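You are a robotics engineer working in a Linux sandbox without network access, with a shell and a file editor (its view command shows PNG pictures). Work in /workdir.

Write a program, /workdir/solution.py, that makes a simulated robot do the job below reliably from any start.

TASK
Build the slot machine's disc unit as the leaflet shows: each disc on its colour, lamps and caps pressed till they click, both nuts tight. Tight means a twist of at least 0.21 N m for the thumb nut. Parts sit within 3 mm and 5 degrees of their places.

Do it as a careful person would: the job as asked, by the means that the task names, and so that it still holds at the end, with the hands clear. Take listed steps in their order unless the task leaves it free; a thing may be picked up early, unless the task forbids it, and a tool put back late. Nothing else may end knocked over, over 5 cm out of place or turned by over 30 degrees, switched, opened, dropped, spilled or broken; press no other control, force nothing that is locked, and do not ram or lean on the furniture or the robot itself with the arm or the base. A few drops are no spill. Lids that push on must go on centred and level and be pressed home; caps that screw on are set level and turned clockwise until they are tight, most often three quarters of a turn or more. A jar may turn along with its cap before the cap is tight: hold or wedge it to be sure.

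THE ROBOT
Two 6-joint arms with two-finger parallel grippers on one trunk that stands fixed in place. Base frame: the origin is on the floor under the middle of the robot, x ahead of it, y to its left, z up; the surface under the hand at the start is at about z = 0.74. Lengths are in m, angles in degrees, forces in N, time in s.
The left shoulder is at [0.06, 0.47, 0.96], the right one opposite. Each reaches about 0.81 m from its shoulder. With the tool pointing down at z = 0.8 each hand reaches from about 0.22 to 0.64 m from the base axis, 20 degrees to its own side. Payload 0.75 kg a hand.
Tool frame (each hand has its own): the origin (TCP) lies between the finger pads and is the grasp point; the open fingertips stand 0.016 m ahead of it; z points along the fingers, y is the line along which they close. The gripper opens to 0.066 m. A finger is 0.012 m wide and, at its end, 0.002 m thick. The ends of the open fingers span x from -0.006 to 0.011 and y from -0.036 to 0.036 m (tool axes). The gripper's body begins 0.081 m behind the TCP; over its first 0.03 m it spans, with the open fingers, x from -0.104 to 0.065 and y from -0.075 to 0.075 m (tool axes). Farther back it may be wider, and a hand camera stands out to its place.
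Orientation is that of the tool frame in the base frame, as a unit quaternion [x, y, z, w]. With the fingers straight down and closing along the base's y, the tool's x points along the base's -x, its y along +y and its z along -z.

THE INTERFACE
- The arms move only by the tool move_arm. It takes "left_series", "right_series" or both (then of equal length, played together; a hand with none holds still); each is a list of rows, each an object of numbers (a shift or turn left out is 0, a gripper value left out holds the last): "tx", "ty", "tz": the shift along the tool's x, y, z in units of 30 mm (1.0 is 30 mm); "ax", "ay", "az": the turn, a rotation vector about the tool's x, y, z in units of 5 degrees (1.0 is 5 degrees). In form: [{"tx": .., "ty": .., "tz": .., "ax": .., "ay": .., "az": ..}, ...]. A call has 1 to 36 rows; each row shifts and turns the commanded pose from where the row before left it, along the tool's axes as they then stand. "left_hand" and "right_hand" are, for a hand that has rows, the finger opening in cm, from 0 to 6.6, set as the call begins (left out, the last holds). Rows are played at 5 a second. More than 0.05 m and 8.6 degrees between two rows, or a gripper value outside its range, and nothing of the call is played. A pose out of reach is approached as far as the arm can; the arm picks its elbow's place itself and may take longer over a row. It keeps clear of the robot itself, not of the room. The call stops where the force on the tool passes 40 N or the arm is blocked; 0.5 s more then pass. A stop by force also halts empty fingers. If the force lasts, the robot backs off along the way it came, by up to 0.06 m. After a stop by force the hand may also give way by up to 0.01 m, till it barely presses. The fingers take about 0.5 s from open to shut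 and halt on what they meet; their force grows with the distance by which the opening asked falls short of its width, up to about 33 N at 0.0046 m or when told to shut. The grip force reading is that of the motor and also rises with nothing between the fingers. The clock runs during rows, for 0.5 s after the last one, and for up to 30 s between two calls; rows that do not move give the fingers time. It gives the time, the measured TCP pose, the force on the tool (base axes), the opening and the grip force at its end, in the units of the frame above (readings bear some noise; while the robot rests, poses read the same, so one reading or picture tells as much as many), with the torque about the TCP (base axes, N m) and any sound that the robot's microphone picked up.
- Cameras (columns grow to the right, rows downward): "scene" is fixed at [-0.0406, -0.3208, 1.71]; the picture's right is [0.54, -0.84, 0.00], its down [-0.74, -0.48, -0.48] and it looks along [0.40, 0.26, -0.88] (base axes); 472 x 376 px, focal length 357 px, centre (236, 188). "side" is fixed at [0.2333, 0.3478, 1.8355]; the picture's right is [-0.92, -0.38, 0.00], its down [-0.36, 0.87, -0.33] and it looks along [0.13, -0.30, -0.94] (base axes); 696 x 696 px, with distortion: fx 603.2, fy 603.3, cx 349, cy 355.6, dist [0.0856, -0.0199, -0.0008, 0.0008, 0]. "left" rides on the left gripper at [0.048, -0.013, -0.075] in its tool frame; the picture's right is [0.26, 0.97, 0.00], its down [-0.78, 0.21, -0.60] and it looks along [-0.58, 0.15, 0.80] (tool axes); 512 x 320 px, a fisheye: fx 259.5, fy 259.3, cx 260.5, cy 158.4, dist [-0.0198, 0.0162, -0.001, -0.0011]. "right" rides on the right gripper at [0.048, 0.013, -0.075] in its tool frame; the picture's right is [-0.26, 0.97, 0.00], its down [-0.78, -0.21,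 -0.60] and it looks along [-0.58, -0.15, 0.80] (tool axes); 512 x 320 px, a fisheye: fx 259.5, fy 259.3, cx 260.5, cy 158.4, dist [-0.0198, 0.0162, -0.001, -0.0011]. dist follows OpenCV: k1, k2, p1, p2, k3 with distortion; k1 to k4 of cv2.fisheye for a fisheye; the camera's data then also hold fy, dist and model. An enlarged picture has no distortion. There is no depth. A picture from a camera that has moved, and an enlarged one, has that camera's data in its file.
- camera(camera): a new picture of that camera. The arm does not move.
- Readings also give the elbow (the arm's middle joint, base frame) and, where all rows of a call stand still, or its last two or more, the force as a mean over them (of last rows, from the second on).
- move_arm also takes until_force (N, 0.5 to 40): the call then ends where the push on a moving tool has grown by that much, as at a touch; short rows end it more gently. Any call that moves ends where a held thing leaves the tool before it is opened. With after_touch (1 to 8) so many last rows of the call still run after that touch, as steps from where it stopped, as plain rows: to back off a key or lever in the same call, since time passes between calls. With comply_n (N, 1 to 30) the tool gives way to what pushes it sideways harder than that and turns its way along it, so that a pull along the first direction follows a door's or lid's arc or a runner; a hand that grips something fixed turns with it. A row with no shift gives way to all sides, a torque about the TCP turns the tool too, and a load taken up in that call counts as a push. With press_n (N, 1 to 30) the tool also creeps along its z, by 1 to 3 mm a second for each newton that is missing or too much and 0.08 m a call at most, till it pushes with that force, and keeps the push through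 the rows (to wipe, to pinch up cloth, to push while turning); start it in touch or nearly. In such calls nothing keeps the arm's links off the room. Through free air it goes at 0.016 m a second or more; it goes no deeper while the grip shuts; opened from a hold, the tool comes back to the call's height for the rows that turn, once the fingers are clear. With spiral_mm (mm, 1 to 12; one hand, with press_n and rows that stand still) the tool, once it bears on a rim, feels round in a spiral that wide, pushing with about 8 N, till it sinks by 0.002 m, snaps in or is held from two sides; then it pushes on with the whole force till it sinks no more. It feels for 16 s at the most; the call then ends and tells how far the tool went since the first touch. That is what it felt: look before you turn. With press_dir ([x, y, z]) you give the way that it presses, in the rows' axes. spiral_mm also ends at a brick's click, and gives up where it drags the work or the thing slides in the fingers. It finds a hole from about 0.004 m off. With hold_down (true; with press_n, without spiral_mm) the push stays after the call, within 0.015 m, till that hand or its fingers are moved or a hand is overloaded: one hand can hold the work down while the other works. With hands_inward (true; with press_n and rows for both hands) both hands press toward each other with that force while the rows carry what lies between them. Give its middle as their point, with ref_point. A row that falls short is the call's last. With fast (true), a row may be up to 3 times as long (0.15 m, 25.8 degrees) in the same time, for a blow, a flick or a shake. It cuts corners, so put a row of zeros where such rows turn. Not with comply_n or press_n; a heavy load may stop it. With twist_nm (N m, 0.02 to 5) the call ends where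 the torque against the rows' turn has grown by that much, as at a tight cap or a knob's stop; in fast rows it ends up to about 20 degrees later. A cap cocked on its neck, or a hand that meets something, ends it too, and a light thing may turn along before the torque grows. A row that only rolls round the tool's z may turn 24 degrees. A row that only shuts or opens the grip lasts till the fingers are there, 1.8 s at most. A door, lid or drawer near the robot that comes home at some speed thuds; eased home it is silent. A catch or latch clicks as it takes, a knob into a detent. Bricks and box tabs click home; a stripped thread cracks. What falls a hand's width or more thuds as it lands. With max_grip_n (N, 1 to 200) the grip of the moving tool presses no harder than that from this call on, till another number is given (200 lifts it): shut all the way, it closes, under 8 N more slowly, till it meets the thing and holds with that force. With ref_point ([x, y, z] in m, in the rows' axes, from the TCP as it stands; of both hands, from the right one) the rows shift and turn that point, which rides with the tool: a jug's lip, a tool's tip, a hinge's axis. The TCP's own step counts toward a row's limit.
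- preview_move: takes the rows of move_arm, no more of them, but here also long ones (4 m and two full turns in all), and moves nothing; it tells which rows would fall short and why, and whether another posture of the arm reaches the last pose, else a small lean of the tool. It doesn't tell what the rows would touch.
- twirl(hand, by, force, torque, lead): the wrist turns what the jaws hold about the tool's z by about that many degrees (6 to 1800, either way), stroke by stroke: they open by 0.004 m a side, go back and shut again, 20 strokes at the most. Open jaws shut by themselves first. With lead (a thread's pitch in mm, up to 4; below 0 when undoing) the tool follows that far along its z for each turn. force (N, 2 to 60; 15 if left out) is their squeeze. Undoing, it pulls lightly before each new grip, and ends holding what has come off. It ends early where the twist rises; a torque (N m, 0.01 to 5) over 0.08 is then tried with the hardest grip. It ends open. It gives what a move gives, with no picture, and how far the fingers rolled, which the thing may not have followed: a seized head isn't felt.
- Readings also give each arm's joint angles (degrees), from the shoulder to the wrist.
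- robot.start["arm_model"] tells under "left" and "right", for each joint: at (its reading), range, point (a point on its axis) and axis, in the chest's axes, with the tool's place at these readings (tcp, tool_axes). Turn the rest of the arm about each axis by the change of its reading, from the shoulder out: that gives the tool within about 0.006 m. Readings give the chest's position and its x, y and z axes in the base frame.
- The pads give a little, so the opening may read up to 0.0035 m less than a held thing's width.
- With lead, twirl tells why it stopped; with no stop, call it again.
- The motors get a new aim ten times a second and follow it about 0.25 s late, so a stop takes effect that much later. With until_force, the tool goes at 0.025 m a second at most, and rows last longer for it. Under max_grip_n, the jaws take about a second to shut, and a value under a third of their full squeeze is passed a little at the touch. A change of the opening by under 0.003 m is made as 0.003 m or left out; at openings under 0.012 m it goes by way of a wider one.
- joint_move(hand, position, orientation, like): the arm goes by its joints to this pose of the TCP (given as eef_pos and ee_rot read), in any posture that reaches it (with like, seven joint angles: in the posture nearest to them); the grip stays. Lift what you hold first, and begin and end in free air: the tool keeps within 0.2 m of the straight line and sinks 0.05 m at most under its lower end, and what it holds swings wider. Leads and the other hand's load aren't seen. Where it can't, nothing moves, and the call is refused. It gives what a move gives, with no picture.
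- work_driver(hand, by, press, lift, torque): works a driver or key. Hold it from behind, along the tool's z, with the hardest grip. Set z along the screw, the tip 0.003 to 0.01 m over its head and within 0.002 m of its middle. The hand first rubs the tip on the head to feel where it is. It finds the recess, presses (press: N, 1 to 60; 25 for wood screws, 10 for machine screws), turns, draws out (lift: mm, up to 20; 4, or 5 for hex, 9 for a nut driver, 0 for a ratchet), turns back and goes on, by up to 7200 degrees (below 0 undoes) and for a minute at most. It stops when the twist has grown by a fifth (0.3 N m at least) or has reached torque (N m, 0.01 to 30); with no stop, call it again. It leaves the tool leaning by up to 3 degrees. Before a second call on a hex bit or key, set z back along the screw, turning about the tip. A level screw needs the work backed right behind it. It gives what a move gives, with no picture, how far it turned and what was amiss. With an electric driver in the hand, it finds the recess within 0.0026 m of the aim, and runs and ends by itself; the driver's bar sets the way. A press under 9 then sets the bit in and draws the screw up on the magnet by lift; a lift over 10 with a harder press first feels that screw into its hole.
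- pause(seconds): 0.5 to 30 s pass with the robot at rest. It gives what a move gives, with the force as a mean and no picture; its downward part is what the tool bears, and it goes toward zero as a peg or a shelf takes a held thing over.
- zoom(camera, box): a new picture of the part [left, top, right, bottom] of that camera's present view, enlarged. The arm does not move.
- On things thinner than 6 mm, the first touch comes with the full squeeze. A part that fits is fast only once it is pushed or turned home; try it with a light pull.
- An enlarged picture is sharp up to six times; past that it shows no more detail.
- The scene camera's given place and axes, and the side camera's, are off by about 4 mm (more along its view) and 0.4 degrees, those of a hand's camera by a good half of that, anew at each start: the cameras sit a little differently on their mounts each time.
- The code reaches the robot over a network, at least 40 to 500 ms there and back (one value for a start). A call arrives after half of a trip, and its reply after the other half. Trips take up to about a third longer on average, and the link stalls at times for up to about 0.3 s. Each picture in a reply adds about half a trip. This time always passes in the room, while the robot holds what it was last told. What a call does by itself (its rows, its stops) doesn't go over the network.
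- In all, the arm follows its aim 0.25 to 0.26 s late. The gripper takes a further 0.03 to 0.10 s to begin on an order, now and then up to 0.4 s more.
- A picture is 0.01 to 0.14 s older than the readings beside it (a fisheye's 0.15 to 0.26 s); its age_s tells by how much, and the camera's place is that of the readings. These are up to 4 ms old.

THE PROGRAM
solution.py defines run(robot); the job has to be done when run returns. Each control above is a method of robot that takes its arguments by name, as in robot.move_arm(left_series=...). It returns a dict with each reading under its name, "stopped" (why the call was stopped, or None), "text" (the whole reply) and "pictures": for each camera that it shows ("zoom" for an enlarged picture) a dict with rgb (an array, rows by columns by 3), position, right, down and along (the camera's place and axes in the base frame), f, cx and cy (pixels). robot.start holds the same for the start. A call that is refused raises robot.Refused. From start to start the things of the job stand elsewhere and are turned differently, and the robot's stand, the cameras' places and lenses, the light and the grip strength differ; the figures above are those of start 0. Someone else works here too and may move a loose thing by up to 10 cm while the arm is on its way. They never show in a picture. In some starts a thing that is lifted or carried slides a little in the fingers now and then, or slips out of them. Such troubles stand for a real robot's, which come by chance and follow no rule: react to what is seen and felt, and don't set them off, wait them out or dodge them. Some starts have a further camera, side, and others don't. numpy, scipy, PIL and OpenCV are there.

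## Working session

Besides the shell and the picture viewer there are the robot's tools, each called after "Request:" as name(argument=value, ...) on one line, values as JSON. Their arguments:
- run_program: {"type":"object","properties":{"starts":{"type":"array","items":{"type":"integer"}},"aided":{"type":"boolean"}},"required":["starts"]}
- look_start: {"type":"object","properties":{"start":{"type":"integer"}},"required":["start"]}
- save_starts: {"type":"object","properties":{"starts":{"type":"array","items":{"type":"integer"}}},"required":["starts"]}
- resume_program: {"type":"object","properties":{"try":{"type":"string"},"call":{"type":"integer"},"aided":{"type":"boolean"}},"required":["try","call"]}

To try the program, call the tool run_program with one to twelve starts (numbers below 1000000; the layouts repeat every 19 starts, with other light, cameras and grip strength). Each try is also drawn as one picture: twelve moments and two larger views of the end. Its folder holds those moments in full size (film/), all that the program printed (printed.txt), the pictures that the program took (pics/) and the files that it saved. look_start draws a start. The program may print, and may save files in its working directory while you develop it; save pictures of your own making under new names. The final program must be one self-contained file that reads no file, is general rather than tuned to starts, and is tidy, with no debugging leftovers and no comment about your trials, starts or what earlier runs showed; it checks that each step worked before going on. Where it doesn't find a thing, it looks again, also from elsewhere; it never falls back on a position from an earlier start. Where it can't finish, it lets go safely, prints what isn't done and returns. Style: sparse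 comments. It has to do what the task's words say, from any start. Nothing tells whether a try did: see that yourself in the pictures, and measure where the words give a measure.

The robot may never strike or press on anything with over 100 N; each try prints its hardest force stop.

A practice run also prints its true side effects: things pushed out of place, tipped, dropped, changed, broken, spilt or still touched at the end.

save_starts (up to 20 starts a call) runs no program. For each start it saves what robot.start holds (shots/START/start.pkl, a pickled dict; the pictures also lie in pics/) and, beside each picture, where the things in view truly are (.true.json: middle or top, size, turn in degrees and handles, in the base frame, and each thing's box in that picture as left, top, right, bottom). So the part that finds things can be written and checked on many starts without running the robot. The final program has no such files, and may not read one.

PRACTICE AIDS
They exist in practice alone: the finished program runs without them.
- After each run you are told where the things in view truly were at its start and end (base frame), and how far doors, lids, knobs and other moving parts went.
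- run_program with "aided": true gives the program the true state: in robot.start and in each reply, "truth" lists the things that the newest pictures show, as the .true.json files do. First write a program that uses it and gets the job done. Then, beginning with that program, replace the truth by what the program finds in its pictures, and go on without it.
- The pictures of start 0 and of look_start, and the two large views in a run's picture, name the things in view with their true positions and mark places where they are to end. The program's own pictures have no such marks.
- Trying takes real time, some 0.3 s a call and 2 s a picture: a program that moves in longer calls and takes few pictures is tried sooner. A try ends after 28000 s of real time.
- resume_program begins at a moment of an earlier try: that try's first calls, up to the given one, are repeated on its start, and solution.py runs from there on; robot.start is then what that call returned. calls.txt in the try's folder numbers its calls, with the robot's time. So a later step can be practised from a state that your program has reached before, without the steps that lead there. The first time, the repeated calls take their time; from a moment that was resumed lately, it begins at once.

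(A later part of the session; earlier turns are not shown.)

```bash
cd /workdir && cat src/5_find.py src/6_plan.py
```

```text
# ---------------------------------------------------------------- finding things

COLOURS = 'red', 'green', 'blue'
HUES = {'red': (0, 14), 'spacer': (25, 12), 'nut': (49, 13), 'green': (130, 40), 'blue': (224, 20)}
LOOKOUTS = ((.3, .36, -15), (.27, .08, -15), (.42, .38, 0), (.24, .46, -20), (.42, .2, 0), (.24, .26, -20),
            (.42, .54, 0))
ATTITUDES = [rz(yaw * DEG) @ ry(tip * DEG)
             for tip, step in ((0, 360), (22, 45), (50, 30), (90, 20), (155, 60), (180, 360))
             for yaw in range(0, 360, step)]


def coloured(rgb, name):
    hue, saturation, value = cv2.split(cv2.cvtColor(rgb / 255, cv2.COLOR_RGB2HSV))
    if name == 'lamp':
        return (saturation < .3) & (value > .5)
    if name == 'cap':
        return (saturation < .4) & (value < .55)
    middle, width = HUES[name]
    return (saturation > .3) & (np.abs((hue - middle + 180) % 360 - 180) < width)


def share_coloured(view, points, name):
    uv = view.pixels(points)[None]
    return (coloured(view.sample(uv), name) & view.inside(uv)).mean()


def likely_poses(view, kind, hints):
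    """Lays the picture flat at the height of a kind's rim, and seeks that outline in it."""
    cell = .003 if kind.radius > .03 else .0015
    X, Y = np.meshgrid(np.arange(.15, .85, cell), np.arange(-.7, .7, cell))
    uv = view.pixels(np.dstack([X, Y, 0 * X + kind.ground + kind.rim]))
    flat = view.sample(uv)
    A, B = (g * view.inside(uv) for g in grain(flat))
    oblong = kind in (CHASSIS, BAR)
    shape = kind.shape if oblong else Shape().circle(0, 0, kind.rim / MM, kind.radius / MM)
    P, D = (np.vstack(v) for v in zip(*[c[:2] for c in shape.curves if abs(c[0][0, 2] - kind.rim) < .002]))
    half = int(kind.radius / cell) + 3
    score, yaws = np.zeros(X.shape, np.float32), np.zeros(X.shape)
    for yaw in np.arange(0, {CHASSIS: 360, BAR: 180}.get(kind, 1), 2) * DEG:
        i, j = np.rint(P @ rz(yaw).T / cell + half).astype(int).T[:2]
        kernels = np.zeros((2, 2 * half + 1, 2 * half + 1), np.float32)
        angle = 2 * (heading(D.T) + yaw) + np.pi
        kernels[:, j, i] = np.cos(angle), np.sin(angle)
        here = (cv2.filter2D(A, -1, kernels[0]) + cv2.filter2D(B, -1, kernels[1])) / (kernels ** 2).sum()
        yaws[here > score] = yaw
        score = np.maximum(score, here)
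    if hints and kind in (DISC, SPACER, NUT):
        score = score.clip(.4)
    if not oblong:
        tinted = np.any([coloured(flat, name) for name in (COLOURS if kind is DISC else [kind.name])], 0)
        score *= np.sqrt(cv2.GaussianBlur(tinted.astype(np.float32), (0, 0), .4 * kind.radius / cell))
    if hints:
        score *= 1 + .7 * np.any([np.hypot(X - x, Y - y) < .2 for x, y, _ in hints], 0)
    for _ in range(10 if hints else kind.count + 2):
        at = np.unravel_index(score.argmax(), X.shape)
        if score[at] < {CHASSIS: .25, BAR: .45, DISC: .4}.get(kind, .55):
            break
        yield pose(rz(yaws[at]), (X[at], Y[at], kind.ground))
        score[np.hypot(X - X[at], Y - Y[at]) < min(2 * kind.radius, .06)] = 0


class Finder:
    """Seeks the things whose places aren't known, from one viewpoint after another."""

    def __init__(self, world):
        self.world, self.arms = world, world.arms
        self.cameras = [Camera(world, name) for name in ('scene', 'side') if name in world.robot.start['pictures']]
        self.missing = [Thing(world, kind, colour=COLOURS[i] if kind is DISC else None)
                        for kind in (CHASSIS, BAR, DISC, LAMP, CAP, SPACER, NUT) for i in range(kind.count)]
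        self.newly_lost, self.last_seen = [], {}

    def lose(self, thing):
        if thing in self.world.things:
            self.world.things.remove(thing)
            self.missing.append(thing)
            self.newly_lost.append(thing)
            if thing.kind not in (CHASSIS, BAR):
                self.last_seen[thing] = thing.place()

    def gain(self, fit):
        self.world.accept(fit)
        self.missing.remove(fit.thing)
        self.last_seen.pop(fit.thing, None)
        self.world.things.append(fit.thing)

    def recover(self):
        wanted, self.newly_lost = [thing for thing in self.newly_lost if thing in self.missing], []
        if wanted:
            self.seek(wanted)

    def fixed_views(self):
        for arm in self.arms:
            arm.retire()
        for camera, y in product(self.cameras, (0, -.36, .36)):
            yield camera.look_at(np.array([.44, y, TRAY_Z]), .32)

    def hand_views(self, lookouts, yaw=0):
        for (x, y, tilt), arm in product(lookouts, self.arms):
            arm.other.retire()
            arm.travel(tool_at(np.array([x, y * arm.sign, .98]), yaw * arm.sign, tilt * DEG), opening=WIDE)
            yield arm.picture()

    def hover(self, point, distance, spin):
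        """Brings the nearer hand's camera over a point."""
        arm = min(self.arms, key=lambda arm: norm(point - arm.shoulder))
        arm.other.retire()
        back = pose(rz(spin)) @ pose(p=(.3 * distance - .03, 0, -distance))
        poses = [arm.in_reach(tool_at(point, arm.bearing(point), tilt) @ back) for tilt in np.arange(-.4, .7, .2)]
        arm.travel(min(poses, key=lambda T: strain(arm, T) + crowding(arm, T, WIDE, None)), opening=WIDE)
        return arm

    def seek(self, wanted):
        first = (self.hover(self.last_seen[thing] * (1, 1, 0) + UP * TRAY_Z, .21, spin).picture()
                 for thing, spin in product(wanted, (0, 1.5, -1.5)) if thing in self.last_seen)
        near, far = self.hand_views(LOOKOUTS[:3]), self.fixed_views()
        then = (far, near) if wanted[0].kind is CHASSIS else (near, far)
        for view in chain(first, *then, self.hand_views(LOOKOUTS[3:]), self.hand_views(LOOKOUTS[:3], -1.3)):
            kinds = dict.fromkeys(thing.kind for thing in wanted if thing in self.missing)
            for kind, T in [(kind, T) for kind in kinds for T in self.scan(view, kind)]:
                self.inspect(kind, T)
            if not set(wanted) & set(self.missing):
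                break

    def wanted(self, kind):
        return {thing.colour: thing for thing in self.missing if thing.kind is kind}.values()

    def scan(self, view, kind):
        """Takes what stands as expected; gives the poses of what has strayed, and may have fallen over."""
        hints = [place for thing, place in self.last_seen.items() if thing.kind is kind]
        for T in likely_poses(view, kind, hints):
            top = apply(T, ring(min(kind.radius, .05), kind.rim))
            hidden = view.camera.hides(apply(inv(view.pose()), top)).mean() > .3
            if hints:
                T = pose(p=self.perch(view, top.mean(0), kind.height / 2))
            if self.wanted(kind) and not hidden and not self.taken(T, kind):
                close = view.camera.look_at(top.mean(0), kind.radius + .025)
                if not hints:
                    any(self.confirm(close, thing, T) for thing in self.wanted(kind))
                elif fit := self.sighting(close, kind, T, .68, 25):
                    yield close.pose() @ fit.M

    def perch(self, view, point, height):
        """Where a thing rests that is seen toward point at that height over its foot."""
        eye, zs = view.pose()[:3, 3], np.arange(TABLE_Z, .83, .002)
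        ray = (point - eye) / (point - eye)[2]
        points = eye + ray * (zs[:, None] - eye[2])
        covered = sum(thing.hides(eye, points) for thing in self.world.things if thing.kind.radius > .03)
        return points[np.argmin(covered)] + (ray - UP) * height

    def taken(self, T, kind):
        return any(thing.distance(kind.middle(T)[None]) < min(.7 * kind.radius, .4 * kind.height)
                   for thing in self.world.things
                   if thing.kind not in (BAR, REST) and not (thing.parent and kind is CHASSIS))

    def plausible(self, view, thing, T):
        kind = thing.kind
        face = apply(T, ring(.75 * min(kind.radius, .012), kind.height * max(.5, T[2, 2])))
        return not self.taken(T, kind) and (
            kind in (CHASSIS, BAR) or share_coloured(view, face, thing.colour or kind.name) >= .4)

    def confirm(self, view, thing, T):
        oblong = thing.kind in (CHASSIS, BAR)
        doubt = sigmas((20, 20, .3 if thing.kind.radius > .03 else 3), (.1, .1, 2 if oblong else .01))
        strayed = thing.kind is BAR and self.world.all(REST)
        thing.reset(T, sigmas(20, (10, 3, 2)) if strayed else doubt)
        fit = self.world.match(view, thing)
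        score, count = (.72, 150) if oblong else (.65, 16)
        found = (fit.score >= score and fit.count >= count and (strayed or norm(fit.x[:3]) < .02)
                 and self.plausible(view, thing, view.pose() @ fit.M))
        if found:
            self.gain(fit)
        return found

    def sighting(self, view, kind, T, score, count):
        """The fit of a wanted thing near T, in whichever way it lies there."""
        back, blocked = inv(view.pose()), self.world.blocker(view)
        fits = [fit_outline(view, kind.shape, back @ pose(R, kind.middle(T) - kind.middle(pose(R))),
                            spread(15, (15, 15, .01)), blocked, 110) for R in [T[:3, :3], *ATTITUDES]]
        fit = max(fits, key=lambda fit: 2 * fit.count - fit.total)
        if sound(fit, score - .1, count):
            T = view.pose() @ fit.M
            for thing in self.wanted(kind):
                if self.plausible(view, thing, T):
                    flip = np.pi * (kind is SPACER and T[2, 2] < 0)
                    thing.reset(T @ about(UP * kind.height / 2, ry(flip)), sigmas(8, (5, 5, .01)))
                    fit = self.world.match(view, thing)
                    return sound(fit, score, count) and self.plausible(view, thing, view.pose() @ fit.M) and fit
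        return None

    def inspect(self, kind, T):
        """What has strayed counts as found once it is seen from close by."""
        middle = kind.middle(T)
        for spin in (.7, -.7, 0):
            if self.wanted(kind) and not self.taken(T, kind):
                view = self.hover(middle, .115, spin).look_at(middle, kind.radius + .035)
                if fit := self.sighting(view, kind, T, .74, 150 if kind is DISC else 55):
                    self.gain(fit)


# ---------------------------------------------------------------- choosing grips

TILTS = np.arange(-35, 46, 5) * DEG
HAND_OVER = 16


def strain(arm, T):
    """How awkward a pose is for the arm, the more so where it has balked before."""
    stretch = arm.stretch(T)
    if stretch > .592:
        return np.inf
    q = arm.solve(T)
    if (q < LOWEST).any() or (q > HIGHEST).any():
        return np.inf
    excess = (stretch - .54) / .015, (.25 - stretch) / .02, (35 - q[4] / DEG) / 8, (np.pi - lean(T)) / (20 * DEG)
    balks = sum(norm((S - T)[:3, 3]) < .08 and norm((S - T)[:3, :3]) < .75 for S in arm.shunned)
    return (np.maximum(excess, 0) ** 2).sum() + 20 * balks


def crowding(arm, T, opening, but):
    """How near the opened hand comes to anything; by its own readings, too, it must clear the stand's ledge."""
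    points = apply(T, hand_points(opening)) + UP * .004
    as_read = apply(forward(arm.solve(T)), hand_points(opening)) + arm.shoulder + UP * .004
    gap = min(arm.world.room(points, but), points[:, 2].min() - TABLE_Z,
              STAND.distance(as_read[as_read[:, 2] > STAND_Z - .015]))
    return (max(.008 - gap, 0) / .0018) ** 2 if gap > .001 else np.inf


def blindness(arm, T, part, foot):
    """How much of the part other things hide from the hand's camera."""
    eye, rim = apply(T, arm.seat[:3, 3]), foot + ring(part.kind.radius, part.kind.rim, 12)
    return 10 * sum(thing.hides(eye, rim).mean() for thing in arm.world.near(foot, part))


def best_yaw(arm, part, foot, tilt, spare=.018):
    """Cost and yaw of the best grip with that tilt on a part that stands at foot."""
    point, bearing = foot + UP * part.kind.hold, arm.bearing(foot)
    best = np.inf, bearing
    for cost, yaw in sorted((strain(arm, tool_at(point, bearing + a, tilt)) + a * a, bearing + a)
                            for a in np.arange(-105, 106, 15) * DEG):
        if cost < best[0]:
            T = tool_at(point, yaw, tilt)
            cost += crowding(arm, T, part.kind.width + spare, part) + blindness(arm, T, part, foot)
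            best = min(best, (cost, yaw))
    return best


def best_span(arm, foot, tilt):
    """Cost and half angle of the best stroke with that tilt on a nut."""
    return min((max(strain(arm, tool_at(foot + UP * NUT.hold, arm.bearing(foot) + a, tilt)) for a in (-span, 0, span))
                + 12 / span + abs(tilt) / DEG / 2, span) for span in np.array([150, 90, 60, 40]) * DEG)


def grip_costs(arms, cost):
    return {(arm, tilt): cost(arm, tilt)[0] for arm, tilt in product(arms, TILTS)}


def best_grip(take, give):
    grip = min(take, key=lambda key: take[key] + give[key])
    return SimpleNamespace(cost=take[grip] + give[grip], arm=grip[0], tilt=grip[1], shelf=None)


def route(arms, parts, give, shelves=None):
    """The best part to take, and its grip; it goes by way of a shelf where no one grip serves."""
    def costs_at(part, foot):
        return grip_costs(arms, lambda arm, tilt: best_yaw(arm, part, foot, tilt))

    takes = {part: costs_at(part, part.place()) for part in parts}
    plans = [(part, best_grip(take, give)) for part, take in takes.items()]
    if shelves and min(plan.cost for _, plan in plans) > HAND_OVER:
        for shelf in shelves(parts[0].kind):
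            there = costs_at(parts[0], shelf)
            for part, take in takes.items():
                plan = best_grip(take, there)
                plan.cost, plan.shelf = plan.cost + HAND_OVER + best_grip(there, give).cost, shelf
                plans.append((part, plan))
    part, plan = min(plans, key=lambda item: item[1].cost)
    if plan.cost == np.inf:
        raise Failed(f'no grip brings the {part} to its place')
    return part, plan


def tip_grips(arm, part, point, yaw):
    """Cost and pose of each way to have the fingertips at point, with the wrist over the near half of the table."""
    for a, tilt in product(np.arange(0, 360, 30) * DEG, np.arange(-45, 56, 5) * DEG):
        T = tool_at(point, yaw + a, tilt, TIP_PAD)
        cost, body, wrist = strain(arm, T), apply(T, BODY_POINTS), apply(T, [(0, 0, -HAND), (0, 0, -.14)])
        if (cost < np.inf and body[:, 2].min() > TABLE_Z + .018 and STAND.distance(body) > .02
                and STAND.distance(wrist) > .06 and wrist[0, 0] < max(point[0], STAND_X + .3) + .01):
            yield cost + crowding(arm, T, part.across(T) + .011, part), T


def righting(arms, part, shelves, failed):
    """The grip on a fallen part, and the way to set it down, that bring it nearest to upright."""
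    kind, axis = part.kind, part.pose()[:3, 2]
    hold = kind.hold if kind is DISC else kind.height / 2
    point, best = apply(part.pose(), UP * hold), SimpleNamespace(cost=np.inf)
    for arm in arms:
        gives = [(*grip, shelf) for shelf in shelves
                 for grip in tip_grips(arm, part, shelf + UP * min(hold, kind.radius), arm.bearing(shelf))]
        if not gives:
            continue
        costs, poses, spots = map(np.array, zip(*gives))
        # A part that is left lying must point to where a steeply leaning hand can come from next.
        steep = np.abs(np.arcsin(poses[:, 2, 0]) / DEG + 5) > 34
        sides, same = -unit(poses[steep, :2, 2]), (spots[:, None] == spots[steep]).all(2)
        for cost, T in tip_grips(arm, part, point, heading(axis)):
            held = axis @ T[:3, :3]
            if .15 < abs(held[1]) < .98 or kind is DISC and held[2] > -.8:
                continue
            ends = poses[:, :3, :3] @ held
            tipped = np.arccos(np.clip(np.abs(ends[:, 2]) if kind is SPACER else ends[:, 2], -1, 1)) / (90 * DEG)
            quarters = np.rint(tipped)
            onward = np.where(same & (ends[:, :2] @ sides.T > .9), costs[steep], 60).min(1, initial=60)
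            cost += blindness(arm, T, part, point - UP * hold) + sum(80 * (T[:3, 1] @ R[:, 1]) ** 2 for R in failed)
            totals = cost + costs + (11 * (tipped - quarters)) ** 4 + (100 + onward) * quarters
            i = totals.argmin()
            if totals[i] < best.cost:
                best = SimpleNamespace(cost=totals[i], arm=arm, hold=hold, take=T[:3, :3], give=poses[i],
                                       shelf=spots[i])
    if best.cost == np.inf:
        raise Failed(f'there is no grip on the fallen {part}')
    return best
```

```bash
cd /workdir && sed -n 1,340p src/7_job.py
```

```text
# ---------------------------------------------------------------- the job

BAR_SEAT, BAR_GRIP_X, BAR_OPENING, PITCH = 28.9, .176, .045, 1.25 * MM
WOBBLE, IN_HAND, SLID = sigmas(.15, (.2, .2, 0)), sigmas(.7, (1.5, 1.5, 0)), sigmas(3, (8, 8, 0))
NUDGED, PUSHED = sigmas((.5, .5, 0), (0, 0, .1)), sigmas((5, 5, 0), (0, 0, 1.5))
# Twists in N m beyond the wrist's own friction.
TWIST_BITES, TWIST_ENOUGH, TWIST_WANTED = .14, .22, .32


class Seat:
    """Where a part belongs: over a peg at x, y that ends at top, with its foot at z (mm on the chassis)."""

    def __init__(self, kind, x, y, top, z):
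        self.kind, self.x, self.y, self.top, self.z = kind, x, y, top, z
        self.part = self.colour = None
        self.clicks_before, self.idle_twists = 0, []

    def __str__(self):
        return f'the {self.kind.name} at {self.x:+} mm along the chassis'


class Job:
    def __init__(self, robot):
        self.world = World(robot)
        self.arms = left, right = Arm(self.world, 'left'), Arm(self.world, 'right')
        left.other, right.other = right, left
        self.finder = Finder(self.world)
        self.chassis, self.bar = self.finder.missing[:2]
        self.rest = Thing(self.world, REST)
        self.troubles = Failed, robot.Refused, ValueError, IndexError, cv2.error
        self.vacated, self.failed_grips = [], []
        self.seats = [Seat(kind, x, y, top, z) for kind, xs, y, top, z in (
            (LAMP, AXLE_X, PIN_Y, PIN_TOP, 2.2), (DISC, AXLE_X, AXLE_Y, AXLE_TOP, 11.3),
            (CAP, AXLE_X, AXLE_Y, AXLE_TOP, 40.8), (SPACER, (-STUD_X, STUD_X), PIN_Y, STUD_TOP, .7),
            (BAR, [0], PIN_Y, STUD_TOP, BAR_SEAT), (NUT, (-STUD_X, STUD_X), PIN_Y, STUD_TOP, 35.1)) for x in xs]

    def attempt(self, step, *arguments):
        for _ in range(7):
            try:
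                step(*arguments)
                return True
            except self.troubles as trouble:
                print('Trouble:', trouble)
                self.free_hands()
        return False

    def free_hands(self):
        for arm in self.arms:
            with suppress(*self.troubles):
                if arm.load and arm.holds() and arm.load not in self.mounted():
                    arm.lift(.04)
                    self.set_down(arm, min(self.shelves(arm.load.kind),
                                           key=lambda spot: best_yaw(arm, arm.load, spot, arm.tilt)[0]))
            with suppress(*self.troubles):
                if arm.load:
                    if arm.load not in self.mounted():
                        self.finder.lose(arm.load)
                    self.let_go(arm)
                arm.trail *= 0
                arm.retire()

    def mounted(self):
        return [seat.part for seat in self.seats]

    # ------------------------------------------------------------ looking

    def survey(self):
        for arm in self.arms:
            arm.jump(arm.solve(arm.home))
        self.need([self.chassis])
        votes = sum(self.calibrate(arm) for arm in self.arms)
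        order = max(permutations(range(3)), key=lambda p: votes[range(3), p].sum())
        if np.median(votes[range(3), order]) < .3:
            self.finder.lose(self.chassis)
            raise Failed('the colours round the axles are unclear')
        for seat, i in zip([seat for seat in self.seats if seat.kind is DISC], order):
            seat.colour = COLOURS[i]
        self.finder.seek(list(self.finder.missing))
        self.need([self.bar])
        self.rest.reset(self.bar.pose(), sigmas(1, .1))
        self.world.things.append(self.rest)

    def calibrate(self, arm):
        """Learns the arm's errors from its fingers and the chassis; gives the colours seen at the axles."""
        arm.other.retire()
        for opening in (.03, WIDE):
            arm.grip(opening)
            arm.fingers.kind.shape = finger_shape(arm['grip_width'])
            self.world.see(arm.zoom((256, 120), 200), arm.fingers, blocked=False)
        side = arm.sign * np.sign(self.chassis.pose()[1, 0])
        votes = []
        for x, spin, tilt in ((130, 0, .15), (110, .7, .3), (60, .3, .25), (140, -.3, .1)):
            point = self.point(side * x, 0, 98 if votes else 148) - (.02, 0, 0)
            arm.travel(arm.in_reach(tool_at(point, arm.bearing(point), tilt) @ pose(rz(spin * arm.sign)), .575))
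            view = arm.glance()
            if any(self.see_shifted(view, shift) for shift in (0, -110, 110)):
                votes.append([[share_coloured(view, self.point(x, AXLE_Y, 1) + ring(.0115, 0), colour)
                               for colour in COLOURS] for x in AXLE_X])
            if len(votes) == 2:
                return np.sum(votes, 0)
        self.finder.lose(self.chassis)
        raise Failed(f'the {arm.name} camera does not make out the chassis')

    def see_shifted(self, view, shift):
        """From afar, a half-hidden chassis fits about as well one axle farther along."""
        before = self.chassis.T
        self.chassis.T = before @ pose(p=(shift * MM, 0, 0))
        found = self.world.see(view, self.chassis, score=.78, count=150)
        if not found:
            self.chassis.T = before
        return found

    def need(self, things):
        """Those of the things whose places are known, after a search if there are none."""
        if not set(things) & set(self.world.things):
            self.finder.seek(things)
        found = [thing for thing in things if thing in self.world.things]
        if not found:
            raise Failed(f'no {things[0]} is to be seen')
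        return found

    def point(self, x, y, z):
        return apply(self.chassis.pose(), np.array([x, y, z]) * MM)

    def height(self, point):
        return apply(inv(self.chassis.pose()), point)[2] / MM

    def least_score(self, part):
        """A black cap shows only faintly against the black bar."""
        return .45 if part.kind is CAP and self.bar.distance(part.place()[None]) < .03 else .6

    def see_loose(self, view, part, doubt=NUDGED, may_hide=False):
        found = self.world.see(view, part, doubt, PUSHED if part.upright() else SLID, score=self.least_score(part))
        if not found and part.kind is BAR:
            found = self.world.see(view.camera.picture(), part, doubt)
        if not (found or found is None and may_hide):
            self.finder.lose(part)
            raise Failed(f'the {part} is not where it was')

    def see_load(self, arm, side=None):
        part = arm.load
        view = arm.glance(side or {DISC: 320, BAR: 260}.get(part.kind, 220))
        spin = sigmas(0, (0, 0, part.kind is BAR))
        doubts = IN_HAND + spin, SLID + spin
        if not arm.holds() or self.world.see(view, part, *doubts, score=self.least_score(part)) is False:
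            raise Failed(f'the {part} has slipped')
        return view

    def see_chassis(self, view):
        """Fits the chassis and the large parts on it; false if none of them is found."""
        see = self.world.see
        found = [see(view, self.chassis, NUDGED, score=.55) or see(view, self.chassis, PUSHED, score=.75, count=80)]
        for part in self.world.all(DISC) + self.world.all(BAR):
            if part.parent is self.chassis:
                found.append(see(view, part, WOBBLE if part.kind is DISC else None, count=50))
                if found[-1] is False and part.kind is DISC:
                    self.world.loosen(self.chassis.slots, 4 * NUDGED)
                    found.append(see(view, part, WOBBLE + sigmas((0, 0, 1), 0), score=.7, count=100))
        return any(found)

    def see_seated(self, arm, seat):
        """Checks that the part is on its peg; gives how high it stands over its seat (mm)."""
        part, home = seat.part, np.array([seat.x, seat.y, seat.z])
        for spin in (None, .5, -.5):
            if spin:
                over = self.point(seat.x, seat.y, AXLE_TOP + 25)
                arm.travel(arm.in_reach(tool_at(over, arm.bearing(over) + spin, .3)), opening=WIDE)
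            view = arm.glance(320 if spin or seat.kind is DISC else 220)
            self.see_chassis(view)
            for doubt in (IN_HAND / 2, SLID):
                fit = self.world.match(view, part, doubt)
                if sound(fit) and norm((apply(part.local(), fit.x[:3]) / MM - home)[:2]) < 4:
                    self.world.accept(fit)
                    if self.height(part.place()) < seat.top - 1:
                        return self.height(part.place()) - seat.z
        seat.part = None
        self.finder.lose(part)
        raise Failed(f'{seat} is not on its peg')

    # ------------------------------------------------------------ one part, one hand

    def shelves(self, kind):
        """Free level spots on which a part can change hands."""
        spots = list(self.vacated)
        if self.bar in self.world.things and not self.bar.parent:
            spots += [apply(self.bar.pose(), (x, 0, BAR.height)) for x in (-.15, -.07, -.04, .04, .07, .15)]
        for x in np.linspace(-.1, .1, 5):
            near = apply(self.rest.pose(), (x, 0, 0))
            far = apply(self.chassis.pose(), apply(inv(self.chassis.pose()), near).clip((-.2, -.065, 0), (.2, .065, 0)))
            spots.append(np.r_[(.55 * near + .45 * far)[:2], TABLE_Z])
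        rim = ring(kind.radius, .012)
        spots = [spot for spot in spots if self.world.room(spot + rim) > .011 and STAND.distance(spot + rim) > .02]
        if not spots:
            raise Failed(f'there is no room to set a {kind.name} down')
        return spots

    def fetch(self, seat):
        """Gets a fitting part into a hand that can bring it to the seat."""
        parts = self.need([thing for thing in self.world.things + self.finder.missing
                           if (thing.kind, thing.colour) == (seat.kind, seat.colour) and thing not in self.mounted()])
        for part in parts:
            self.stand_up(part)
        foot = self.point(seat.x, seat.y, seat.z)
        give = grip_costs(self.arms, lambda arm, tilt: best_span(arm, foot, tilt) if seat.kind is NUT
                          else best_yaw(arm, parts[0], foot, tilt, .012))
        for shelves in (self.shelves, self.shelves, None):
            part, plan = route(self.arms, parts, give, shelves)
            self.pick(plan.arm, part, plan.tilt)
            if plan.shelf is None:
                return plan.arm
            self.set_down(plan.arm, plan.shelf)
            parts = [part]

    def stand_up(self, part):
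        """Turns a fallen part upright, by about a quarter turn at a time."""
        for _ in range(6):
            if part.upright():
                return
            plan = righting(self.arms, part, self.shelves(part.kind), self.failed_grips)
            self.failed_grips.append(plan.take)
            self.grasp(plan.arm, part, plan.take, TIP_PAD, plan.hold, .011)
            self.failed_grips.clear()
            self.set_down(plan.arm, plan.shelf, plan.give)
            self.need([part])
        raise Failed(f'the {part} does not stay upright')

    def pick(self, arm, part, tilt):
        R = tool_at(part.place(), best_yaw(arm, part, part.place(), tilt)[1], tilt)[:3, :3]
        self.grasp(arm, part, R, AXIS_PAD if part.kind is NUT and tilt == 0 else PAD, part.kind.hold, .018)

    def grasp(self, arm, part, R, pad, hold, spare):
        kind = part.kind

        def grip():
            return pose(R, apply(part.pose(), UP * hold) - R @ pad)

        arm.other.retire()
        arm.travel(arm.in_reach(raised(grip(), .04)), opening=part.across(R) + spare)
        self.see_loose(arm.look_at(part.place(), kind.radius + .025), part)
        for _ in range(3):
            approach({arm: (raised(grip(), .0005), pad)}, kind.height - hold + .008, .0012, 3)
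            arm.relax()
            self.see_loose(arm.look_at(apply(grip(), pad), kind.radius + .02), part)
            if arm.miss(grip(), pad) < .0028:
                break
        else:
            arm.balk(grip(), f'the hand does not get to the {part}')
        if part.upright() and part.place()[2] < REST_Z:
            self.vacated.append(part.place())
        arm.tilt = -np.arcsin(R[2, 0])
        self.close_on(arm, part)
        arm.lift(.025)
        if not arm.holds():
            raise Failed(f'the {part} has slipped')

    def close_on(self, arm, part, force=200):
        arm.grip(0, 8, 6)
        arm.grip(0, force, 3)
        arm.load = part
        part.attach(arm, IN_HAND)
        if not arm.holds():
            raise Failed(f'the fingers missed the {part}')

    def let_go(self, arm):
        part, arm.load = arm.load, None
        part.attach(None, IN_HAND)
        arm.relax()
        arm.grip(part.across(arm.pose()) + .012)

    def carrying(self, arm, foot, yaw):
        """The tool pose that has the load upright at foot, and that foot in the tool."""
        held = arm.load.local()
        R = tool_at(foot, yaw, arm.tilt)[:3, :3]
        if lean(R @ held[:3, :3]) < 25 * DEG:
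            R = swing(R @ held[:3, 2], self.chassis.pose()[:3, 2]) @ R
        return pose(R, foot - R @ held[:3, 3]), held[:3, 3]

    def set_down(self, arm, spot, tool=None):
        part = arm.load
        yaw = best_yaw(arm, part, spot, arm.tilt)[1]
        on_bar = spot[2] > REST_Z
        local = apply(inv(self.bar.pose()), spot)

        def over(height):
            T = self.carrying(arm, spot, yaw)[0] if tool is None else tool
            foot = part.kind.foot(T @ part.local())
            return pose(p=spot + UP * height - foot) @ T, apply(inv(T), foot)

        arm.travel(arm.in_reach(over(.025)[0]))
        view = self.see_load(arm, 320)
        if on_bar:
            self.see_loose(view, self.bar, may_hide=True)
            spot = apply(self.bar.pose(), local)
        approach({arm: over(.003)}, .01, .002, 2)
        self.see_load(arm)
        sink({arm: part.kind.foot(part.pose())[2] - spot[2] + .002})
        self.let_go(arm)
        if part.upright():
            part.reset(pose(p=(*part.place()[:2], spot[2])), sigmas(1, (.2, .2, .01)))
        else:
            self.finder.lose(part)
        arm.lift(.04)

    def bring(self, arm, T):
        """Carries the load over the chassis; where it hides the chassis there, the hand looks from higher up."""
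        arm.travel(T)
        if self.see_chassis(self.see_load(arm, 320)) or self.see_chassis(arm.picture()):
            return
        arm.travel(arm.in_reach(tool_at(T[:3, 3] + UP * .05, arm.bearing(T[:3, 3])), .57))
        if not (self.see_chassis(self.see_load(arm, 320)) or self.see_chassis(arm.picture())):
            self.finder.lose(self.chassis)
            raise Failed('the chassis is not where it was')
        arm.travel(T)

    def thread(self, arm, seat):
        """Lowers the load over the seat's peg, as far as a light push takes it."""
        part, foot = arm.load, self.point(seat.x, seat.y, seat.z)
        yaw = arm.bearing(foot) + .6 if seat.kind is NUT else best_yaw(arm, part, foot, arm.tilt, .012)[1]
        # The camera is least sure along its line of sight, so each blocked try moves the aim that way.
        aside = [rz(yaw)[:, 0] * by * MM for by in (-.2, -.8, .4, -1.3, .9, -.5, .1, -1, .6)]

        def goal(z):
            return self.carrying(arm, self.point(seat.x, seat.y, z) + aside[0], yaw)

        self.bring(arm, arm.in_reach(goal(AXLE_TOP + 16)[0]))
        for i in range(8):
            approach({arm: goal(seat.top + 2)}, .01, .0005, 4)
            self.see_chassis(self.see_load(arm))
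            if arm.miss(*goal(seat.top + 2)) < .0008 + .0002 * i:
                sink({arm: (self.height(part.place()) - seat.top + 4) * MM})
                if self.height(part.place()) < seat.top - 2:
                    break
                aside.pop(0)
        else:
            raise Failed(f'{seat} does not go over its peg')
        self.lower({arm: part.place()}, seat.top - 4 if seat.kind is NUT else seat.z)

    def lower(self, feet, z):
        depths = {arm: (self.height(foot) - z + 1.5) * MM for arm, foot in feet.items()}
        n = int(max(depths.values()) / .013) + 1
```

```bash
cd /workdir && sed -n 340,650p src/7_job.py
```

```text
        n = int(max(depths.values()) / .013) + 1
        for _ in range(n):
            sink({arm: depth / n for arm, depth in depths.items()})

    def press(self, arm, seat, forces):
        for force in forces:
            if self.clicked(seat) or not arm.bear(force):
                break

    def clicked(self, seat):
        return self.world.clicks > seat.clicks_before

    def leave(self, arm, seat):
        seat.part = arm.load
        z = np.clip(self.height(seat.part.place()), seat.z, seat.top)
        self.let_go(arm)
        seat.part.reset(pose(p=np.array([seat.x, seat.y, z]) * MM), sigmas((.3, .3, 1.2), .3), self.chassis)
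        self.world.loosen(self.chassis.slots, NUDGED)

    def push_home(self, arm, seat):
        """Presses on top of the part with the shut fingertips."""
        part = seat.part
        top = part.place() + UP * part.kind.height
        costs = grip_costs([arm], lambda arm, tilt: best_yaw(arm, part, top, tilt))
        _, tilt = min(costs, key=costs.get)
        tip = np.array([3.5 + np.clip(tilt / DEG / 2, -4.5, 4.5), 0, 16]) * MM
        yaw = best_yaw(arm, part, top, tilt)[1]
        arm.travel(tool_at(top + UP * .015, yaw, tilt, tip))
        self.see_seated(arm, seat)
        arm.grip(0 if seat.kind in (LAMP, CAP) else .012)
        top = self.point(seat.x, seat.y, self.height(part.place())) + UP * part.kind.height
        approach({arm: (tool_at(top + UP * .003, yaw, tilt, tip), tip)}, .008, .0007, 4)
        sink({arm: .004})
        self.press(arm, seat, (12, 17, 21, 25, 28, 31, 34, 37))
        arm.relax()
        arm.lift(.02)
        arm.grip(part.kind.width + .012)

    def revisit(self, seat):
        over = self.point(seat.x, seat.y, seat.z) + UP * (seat.kind.height + .025)
        arm = min(self.arms, key=lambda arm: norm(over - arm.shoulder))
        arm.other.retire()
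        arm.travel(min((tool_at(over, arm.bearing(over), tilt) for tilt in TILTS), key=lambda T: strain(arm, T)),
                   opening=seat.kind.width + .012)
        return arm

    def mount(self, seat):
        self.finder.recover()
        self.need([self.chassis])
        if seat.kind is BAR:
            return self.mount_bar(seat)
        if seat.kind is NUT:
            return self.mount_nut(seat)
        snaps = seat.kind in (LAMP, CAP)
        if seat.part:
            arm = self.revisit(seat)
        else:
            arm, seat.clicks_before = self.fetch(seat), self.world.clicks
            self.thread(arm, seat)
            if snaps or self.height(arm.load.place()) > seat.z + 1.5:
                self.press(arm, seat, (8, .55 * arm['grasp_force']))
            self.leave(arm, seat)
            arm.lift(.03)
        proud = self.see_seated(arm, seat)
        for _ in range(2):
            if proud > 2.8 or snaps and not self.clicked(seat):
                self.push_home(arm, seat)
                proud = self.see_seated(arm, seat)
        if proud > 2.8:
            raise Failed(f'{seat} is not home')
        if snaps and not self.clicked(seat):
            raise Failed(f'{seat} has not clicked')

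    # ------------------------------------------------------------ the bar, with both hands

    def bar_on_studs(self, z, flip):
        return self.chassis.pose() @ pose(rz(flip), np.array([0, PIN_Y, z]) * MM)

    def bar_grip(self, arm, along, places, most_roll):
        """The tool's pose on the bar that suits all its places; the hand leans where it lacks room."""
        end = self.bar_end(arm)
        point, grips = np.array([end * along, 0, BAR.hold]), []
        for tilt, roll in product(np.arange(-10, 31, 10) * DEG, np.arange(-most_roll, most_roll + 1, 3) * DEG):
            G = about(point, turn((roll, 0, 0))) @ tool_at(point, np.pi * (end > 0), tilt, PAD - UP * abs(roll) * .005)
            grips.append((sum(strain(arm, B @ G) + crowding(arm, B @ G, BAR_OPENING, self.bar) + 10 * roll ** 2
                              for B in places), G))
        return min(grips, key=lambda grip: grip[0])

    def bar_end(self, arm):
        return arm.sign * np.sign(self.bar.pose()[1, 0])

    def grasp_bar(self, grips):
        bar = self.bar
        if any(cost == np.inf for cost, _ in grips.values()):
            raise Failed('there is no grip on the bar')
        for arm, (_, G) in grips.items():
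            arm.travel(arm.in_reach(raised(bar.pose() @ G, .04)), opening=BAR_OPENING)
            self.see_loose(arm.glance(), bar, PUSHED / 2)
        for arm, (_, G) in grips.items():
            approach({arm: (raised(bar.pose() @ G, .012), PAD)}, .01, .001, 4)
            self.see_loose(arm.glance(), bar)
            sink({arm: (arm.pose() - bar.pose() @ G)[2, 3]})
            arm.relax()
        for force, rest in ((8, 6), (200, 3)):
            play({arm: [] for arm in grips}, rest, max_grip_n=force, **{arm.name + '_hand': 0 for arm in grips})

    def release_bar(self, arms):
        for arm in arms:
            arm.load = None
            arm.relax()
        play({arm: [] for arm in arms}, 4, **{arm.name + '_hand': BAR_OPENING * 100 for arm in arms})
        for arm in arms:
            arm.lift(.04)

    def shift_bar(self):
        """Moves the bar out on its rest, where the robot's stand leaves too little room for the hands."""
        grips = {arm: self.bar_grip(arm, 0, [self.bar.pose()], 24) for arm in self.arms}
        arm = min(grips, key=lambda arm: grips[arm][0])
        arm.other.retire()
        self.grasp_bar({arm: grips[arm]})
        rest = self.rest.pose()
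        shift = pose(p=(apply(rest, (0, .024 * np.sign(rest[0, 1]), 0)) - self.bar.place()) * (1, 1, 0))
        arm.go(*[blend(arm.pose(), shift @ arm.pose(), share) for share in np.linspace(.1, 1, 6)])
        self.bar.reset(shift @ self.bar.pose(), sigmas((2, 2, .5), (.2, .2, 1)))
        self.release_bar([arm])
        self.see_loose(arm.glance(320), self.bar)
        arm.retire()

    def mount_bar(self, seat):
        bar, = self.need([self.bar])
        flip = np.pi * (bar.pose()[:3, 0] @ self.chassis.pose()[:3, 0] < 0)
        holes = {arm: np.array([self.bar_end(arm) * STUD_X * MM, 0, 0]) for arm in self.arms}

        def grips():
            return {arm: self.bar_grip(arm, BAR_GRIP_X, (bar.pose(), self.bar_on_studs(BAR_SEAT, flip)), 15)
                    for arm in self.arms}

        if not bar.parent and min(apply(bar.pose(), hole)[0] for hole in holes.values()) < STAND_X + .052:
            self.shift_bar()
        self.grasp_bar(grips())
        origin = bar.pose()
        for arm in self.arms:
            arm.load = Thing(self.world, BAR)
            arm.load.reset(inv(arm.pose()) @ origin, sigmas(.7, 1), arm)
        self.world.things.remove(bar)
        try:
            self.thread_bar(holes, flip)
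            bar.reset(inv(self.chassis.pose()) @ self.bar_on_studs(BAR_SEAT, flip), sigmas(1, .3), self.chassis)
        except self.troubles:
            self.carry_bar(origin)
            raise
        finally:
            self.world.things.append(bar)
            self.release_bar(self.arms)
        for arm in self.arms:
            view = arm.glance()
            self.see_loose(view, bar)
            self.see_chassis(view)
        if max(norm(apply(bar.pose() - self.bar_on_studs(BAR_SEAT, flip), hole)) for hole in holes.values()) > .0025:
            raise Failed('the bar does not lie on the spacers')
        seat.part = bar

    def carry_bar(self, goal):
        arms = [arm for arm in self.arms if arm.holds()]
        if not arms:
            return False
        here = arms[0].load.pose()
        top = .857 if norm((here - goal)[:2, 3]) > .02 else max(here[2, 3], goal[2, 3])
        high = [raised(B, top - B[2, 3]) for B in (here, goal)]
        way = [blend(here, high[0], .3), *[blend(*high, share) for share in np.linspace(0, 1, 9)], goal]
        return play({arm: arm.path([B @ inv(arm.load.local()) for B in way]) for arm in arms})

    def see_held_bar(self):
        found = []
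        for arm in self.arms:
            view = self.see_load(arm)
            self.world.things.append(arm.load)
            found.append(self.see_chassis(view))
            self.world.things.pop()
        return any(found)

    def thread_bar(self, holes, flip):
        def feet():
            return {arm: apply(arm.load.pose(), hole) for arm, hole in holes.items()}

        def goals():
            return {arm: (self.bar_on_studs(STUD_TOP + 2.5, flip) @ inv(arm.load.local()),
                          apply(arm.load.local(), hole)) for arm, hole in holes.items()}

        def gets_to(z):
            for arm, foot in feet().items():
                sink({arm: (self.height(foot) - z) * MM})
            return max(map(self.height, feet().values())) < z + 2

        def ease(by):
            """Slides the holes toward the middle of the studs, on whose shoulders they have caught."""
            self.see_held_bar()
            aims = {}
            for arm, hole in holes.items():
                miss = apply(self.bar_on_studs(0, flip) - arm.load.pose(), hole) * (1, 1, 0)
                aims[arm] = arm.path([pose(p=miss / max(norm(miss), MM) * by) @ arm.pose()]) + arm.pushing(2.5)
            play(aims)
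            for arm in self.arms:
                arm.bear(4.5)
            return max(map(self.height, feet().values())) < STUD_SHOULDER - 1

        if not all(arm.holds() for arm in self.arms):
            raise Failed('the fingers missed the bar')
        if not self.carry_bar(self.bar_on_studs(66, flip)):
            raise Failed('the bar did not get to the studs')
        if not self.see_held_bar():
            self.finder.lose(self.chassis)
            raise Failed('the chassis is not where it was')
        for i in range(6):
            for arm in self.arms:
                arm.jump(arm.aim)
            approach(goals(), .01, .0007, 3)
            self.see_held_bar()
            if all(arm.miss(*goal) < .001 + .0003 * i for arm, goal in goals().items()):
                if gets_to(STUD_TOP - 4) and gets_to(STUD_SHOULDER + 2.5) and (
                        gets_to(STUD_SHOULDER - 3) or any(ease(by * MM) for by in (2, 3, 3, 4, 5))):
                    return self.lower(feet(), BAR_SEAT)
                play({arm: arm.path([raised(arm.pose(), (STUD_TOP + 6 - self.height(foot)) * MM)])
                      for arm, foot in feet().items()})
        raise Failed('the bar does not go over the studs')

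    # ------------------------------------------------------------ the nuts

    def mount_nut(self, seat):
        foot = self.point(seat.x, seat.y, seat.z)
        costs = grip_costs(self.arms, lambda arm, tilt: best_span(arm, foot, tilt))
        arm, tilt = min(costs, key=costs.get)
        span, resists = best_span(arm, foot, tilt)[1], False
        if seat.part:
            arm.other.retire()
            arm.travel(arm.in_reach(tool_at(foot + UP * .045, arm.bearing(foot), tilt)), opening=NUT.width + .012)
        else:
            arm = self.fetch(seat)
            self.thread(arm, seat)
            self.wind(arm, seat, .6 + best_span(arm, foot, arm.tilt)[1])
        heights = [self.see_seated(arm, seat)]
        while heights[-1] > (1.2 if resists else .4):
            if len(heights) > 4 and heights[-1] > heights[-5] - .4:
                raise Failed(f'{seat} does not run down')
            by = min(2 * span, heights[-1] * MM / PITCH * 2 * np.pi)
            self.regrip(arm, seat.part, by / 2, tilt, AXIS_PAD, 20)
            resists = not self.wind(arm, seat, by)
            heights.append(self.see_seated(arm, seat))
        self.tighten(arm, seat, tilt, min(span, 60 * DEG))

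    def regrip(self, arm, nut, back, tilt, pad, force):
        G = tool_at(nut.place() + UP * NUT.hold, arm.bearing(nut.place()) + back, tilt, pad)
        arm.jump(arm.lead(arm.solve(raised(arm.pose(), .016)), -WAY))
        approach({arm: (G, pad)}, .012, .0008, 4)
        arm.relax()
        self.close_on(arm, nut, force)

    def screwing(self, arm, angles):
        """The commands that turn the held nut clockwise by these angles."""
        T, axis = arm.pose(), arm.load.place()
        return [arm.aim - arm.joints() + arm.solve(raised(about(axis, rz(-a)) @ T, -a / 2 / np.pi * PITCH))
                for a in angles]

    def wind(self, arm, seat, by):
        """One stroke; false if the nut resists."""
        commands = self.screwing(arm, np.linspace(0, by, int(by / (7.5 * DEG)) + 2)[1:])
        for half in np.array_split(commands, 2):
            free = play({arm: half}, 0, twist_nm=TWIST_BITES)
            if not free:
                break
            seat.idle_twists.append(arm.twist())
        self.leave(arm, seat)
        return free

    def tighten(self, arm, seat, tilt, span):
        """Turns in small steps till the twist is high enough, with a new grip when the pads slip."""
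        idle, most, bites = np.median(seat.idle_twists or TWIST_BITES), 0, 0
        for _ in range(10):
            self.regrip(arm, seat.part, span - bites * 8 * DEG, tilt, PAD, 200)
            twists, biting = [0], 0
            for q in self.screwing(arm, np.arange(3 * DEG, 2 * span - bites * 8 * DEG, 3 * DEG)):
                arm.jump(q)
                twists.append(arm.twist() - idle)
                felt = np.mean(twists[-2:])
                most = max(most, felt)
                biting += biting > 0 or felt > TWIST_BITES
                if biting > 4 or most > TWIST_WANTED or not arm.holds():
                    break
            bites += biting > 0
            self.leave(arm, seat)
            proud = self.see_seated(arm, seat)
            if most > TWIST_WANTED or bites >= (4 if most > TWIST_ENOUGH else 6):
                break
        arm.lift(.03)
        if proud > 1.2:
            raise Failed(f'{seat} binds before it is down')
        if most < TWIST_ENOUGH:
            raise Failed(f'{seat} took only {most:.2f} N m')
        print(f'Nut tightened with {most:.2f} N m.')


def run(robot):
    job = Job(robot)
    left = list(job.seats)
    if job.attempt(job.survey):
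        while left and job.attempt(job.mount, left[0]):
            left.pop(0)
    job.free_hands()
    print('Not done: ' + '; '.join(map(str, left)) if left else 'The disc unit is built.')
```

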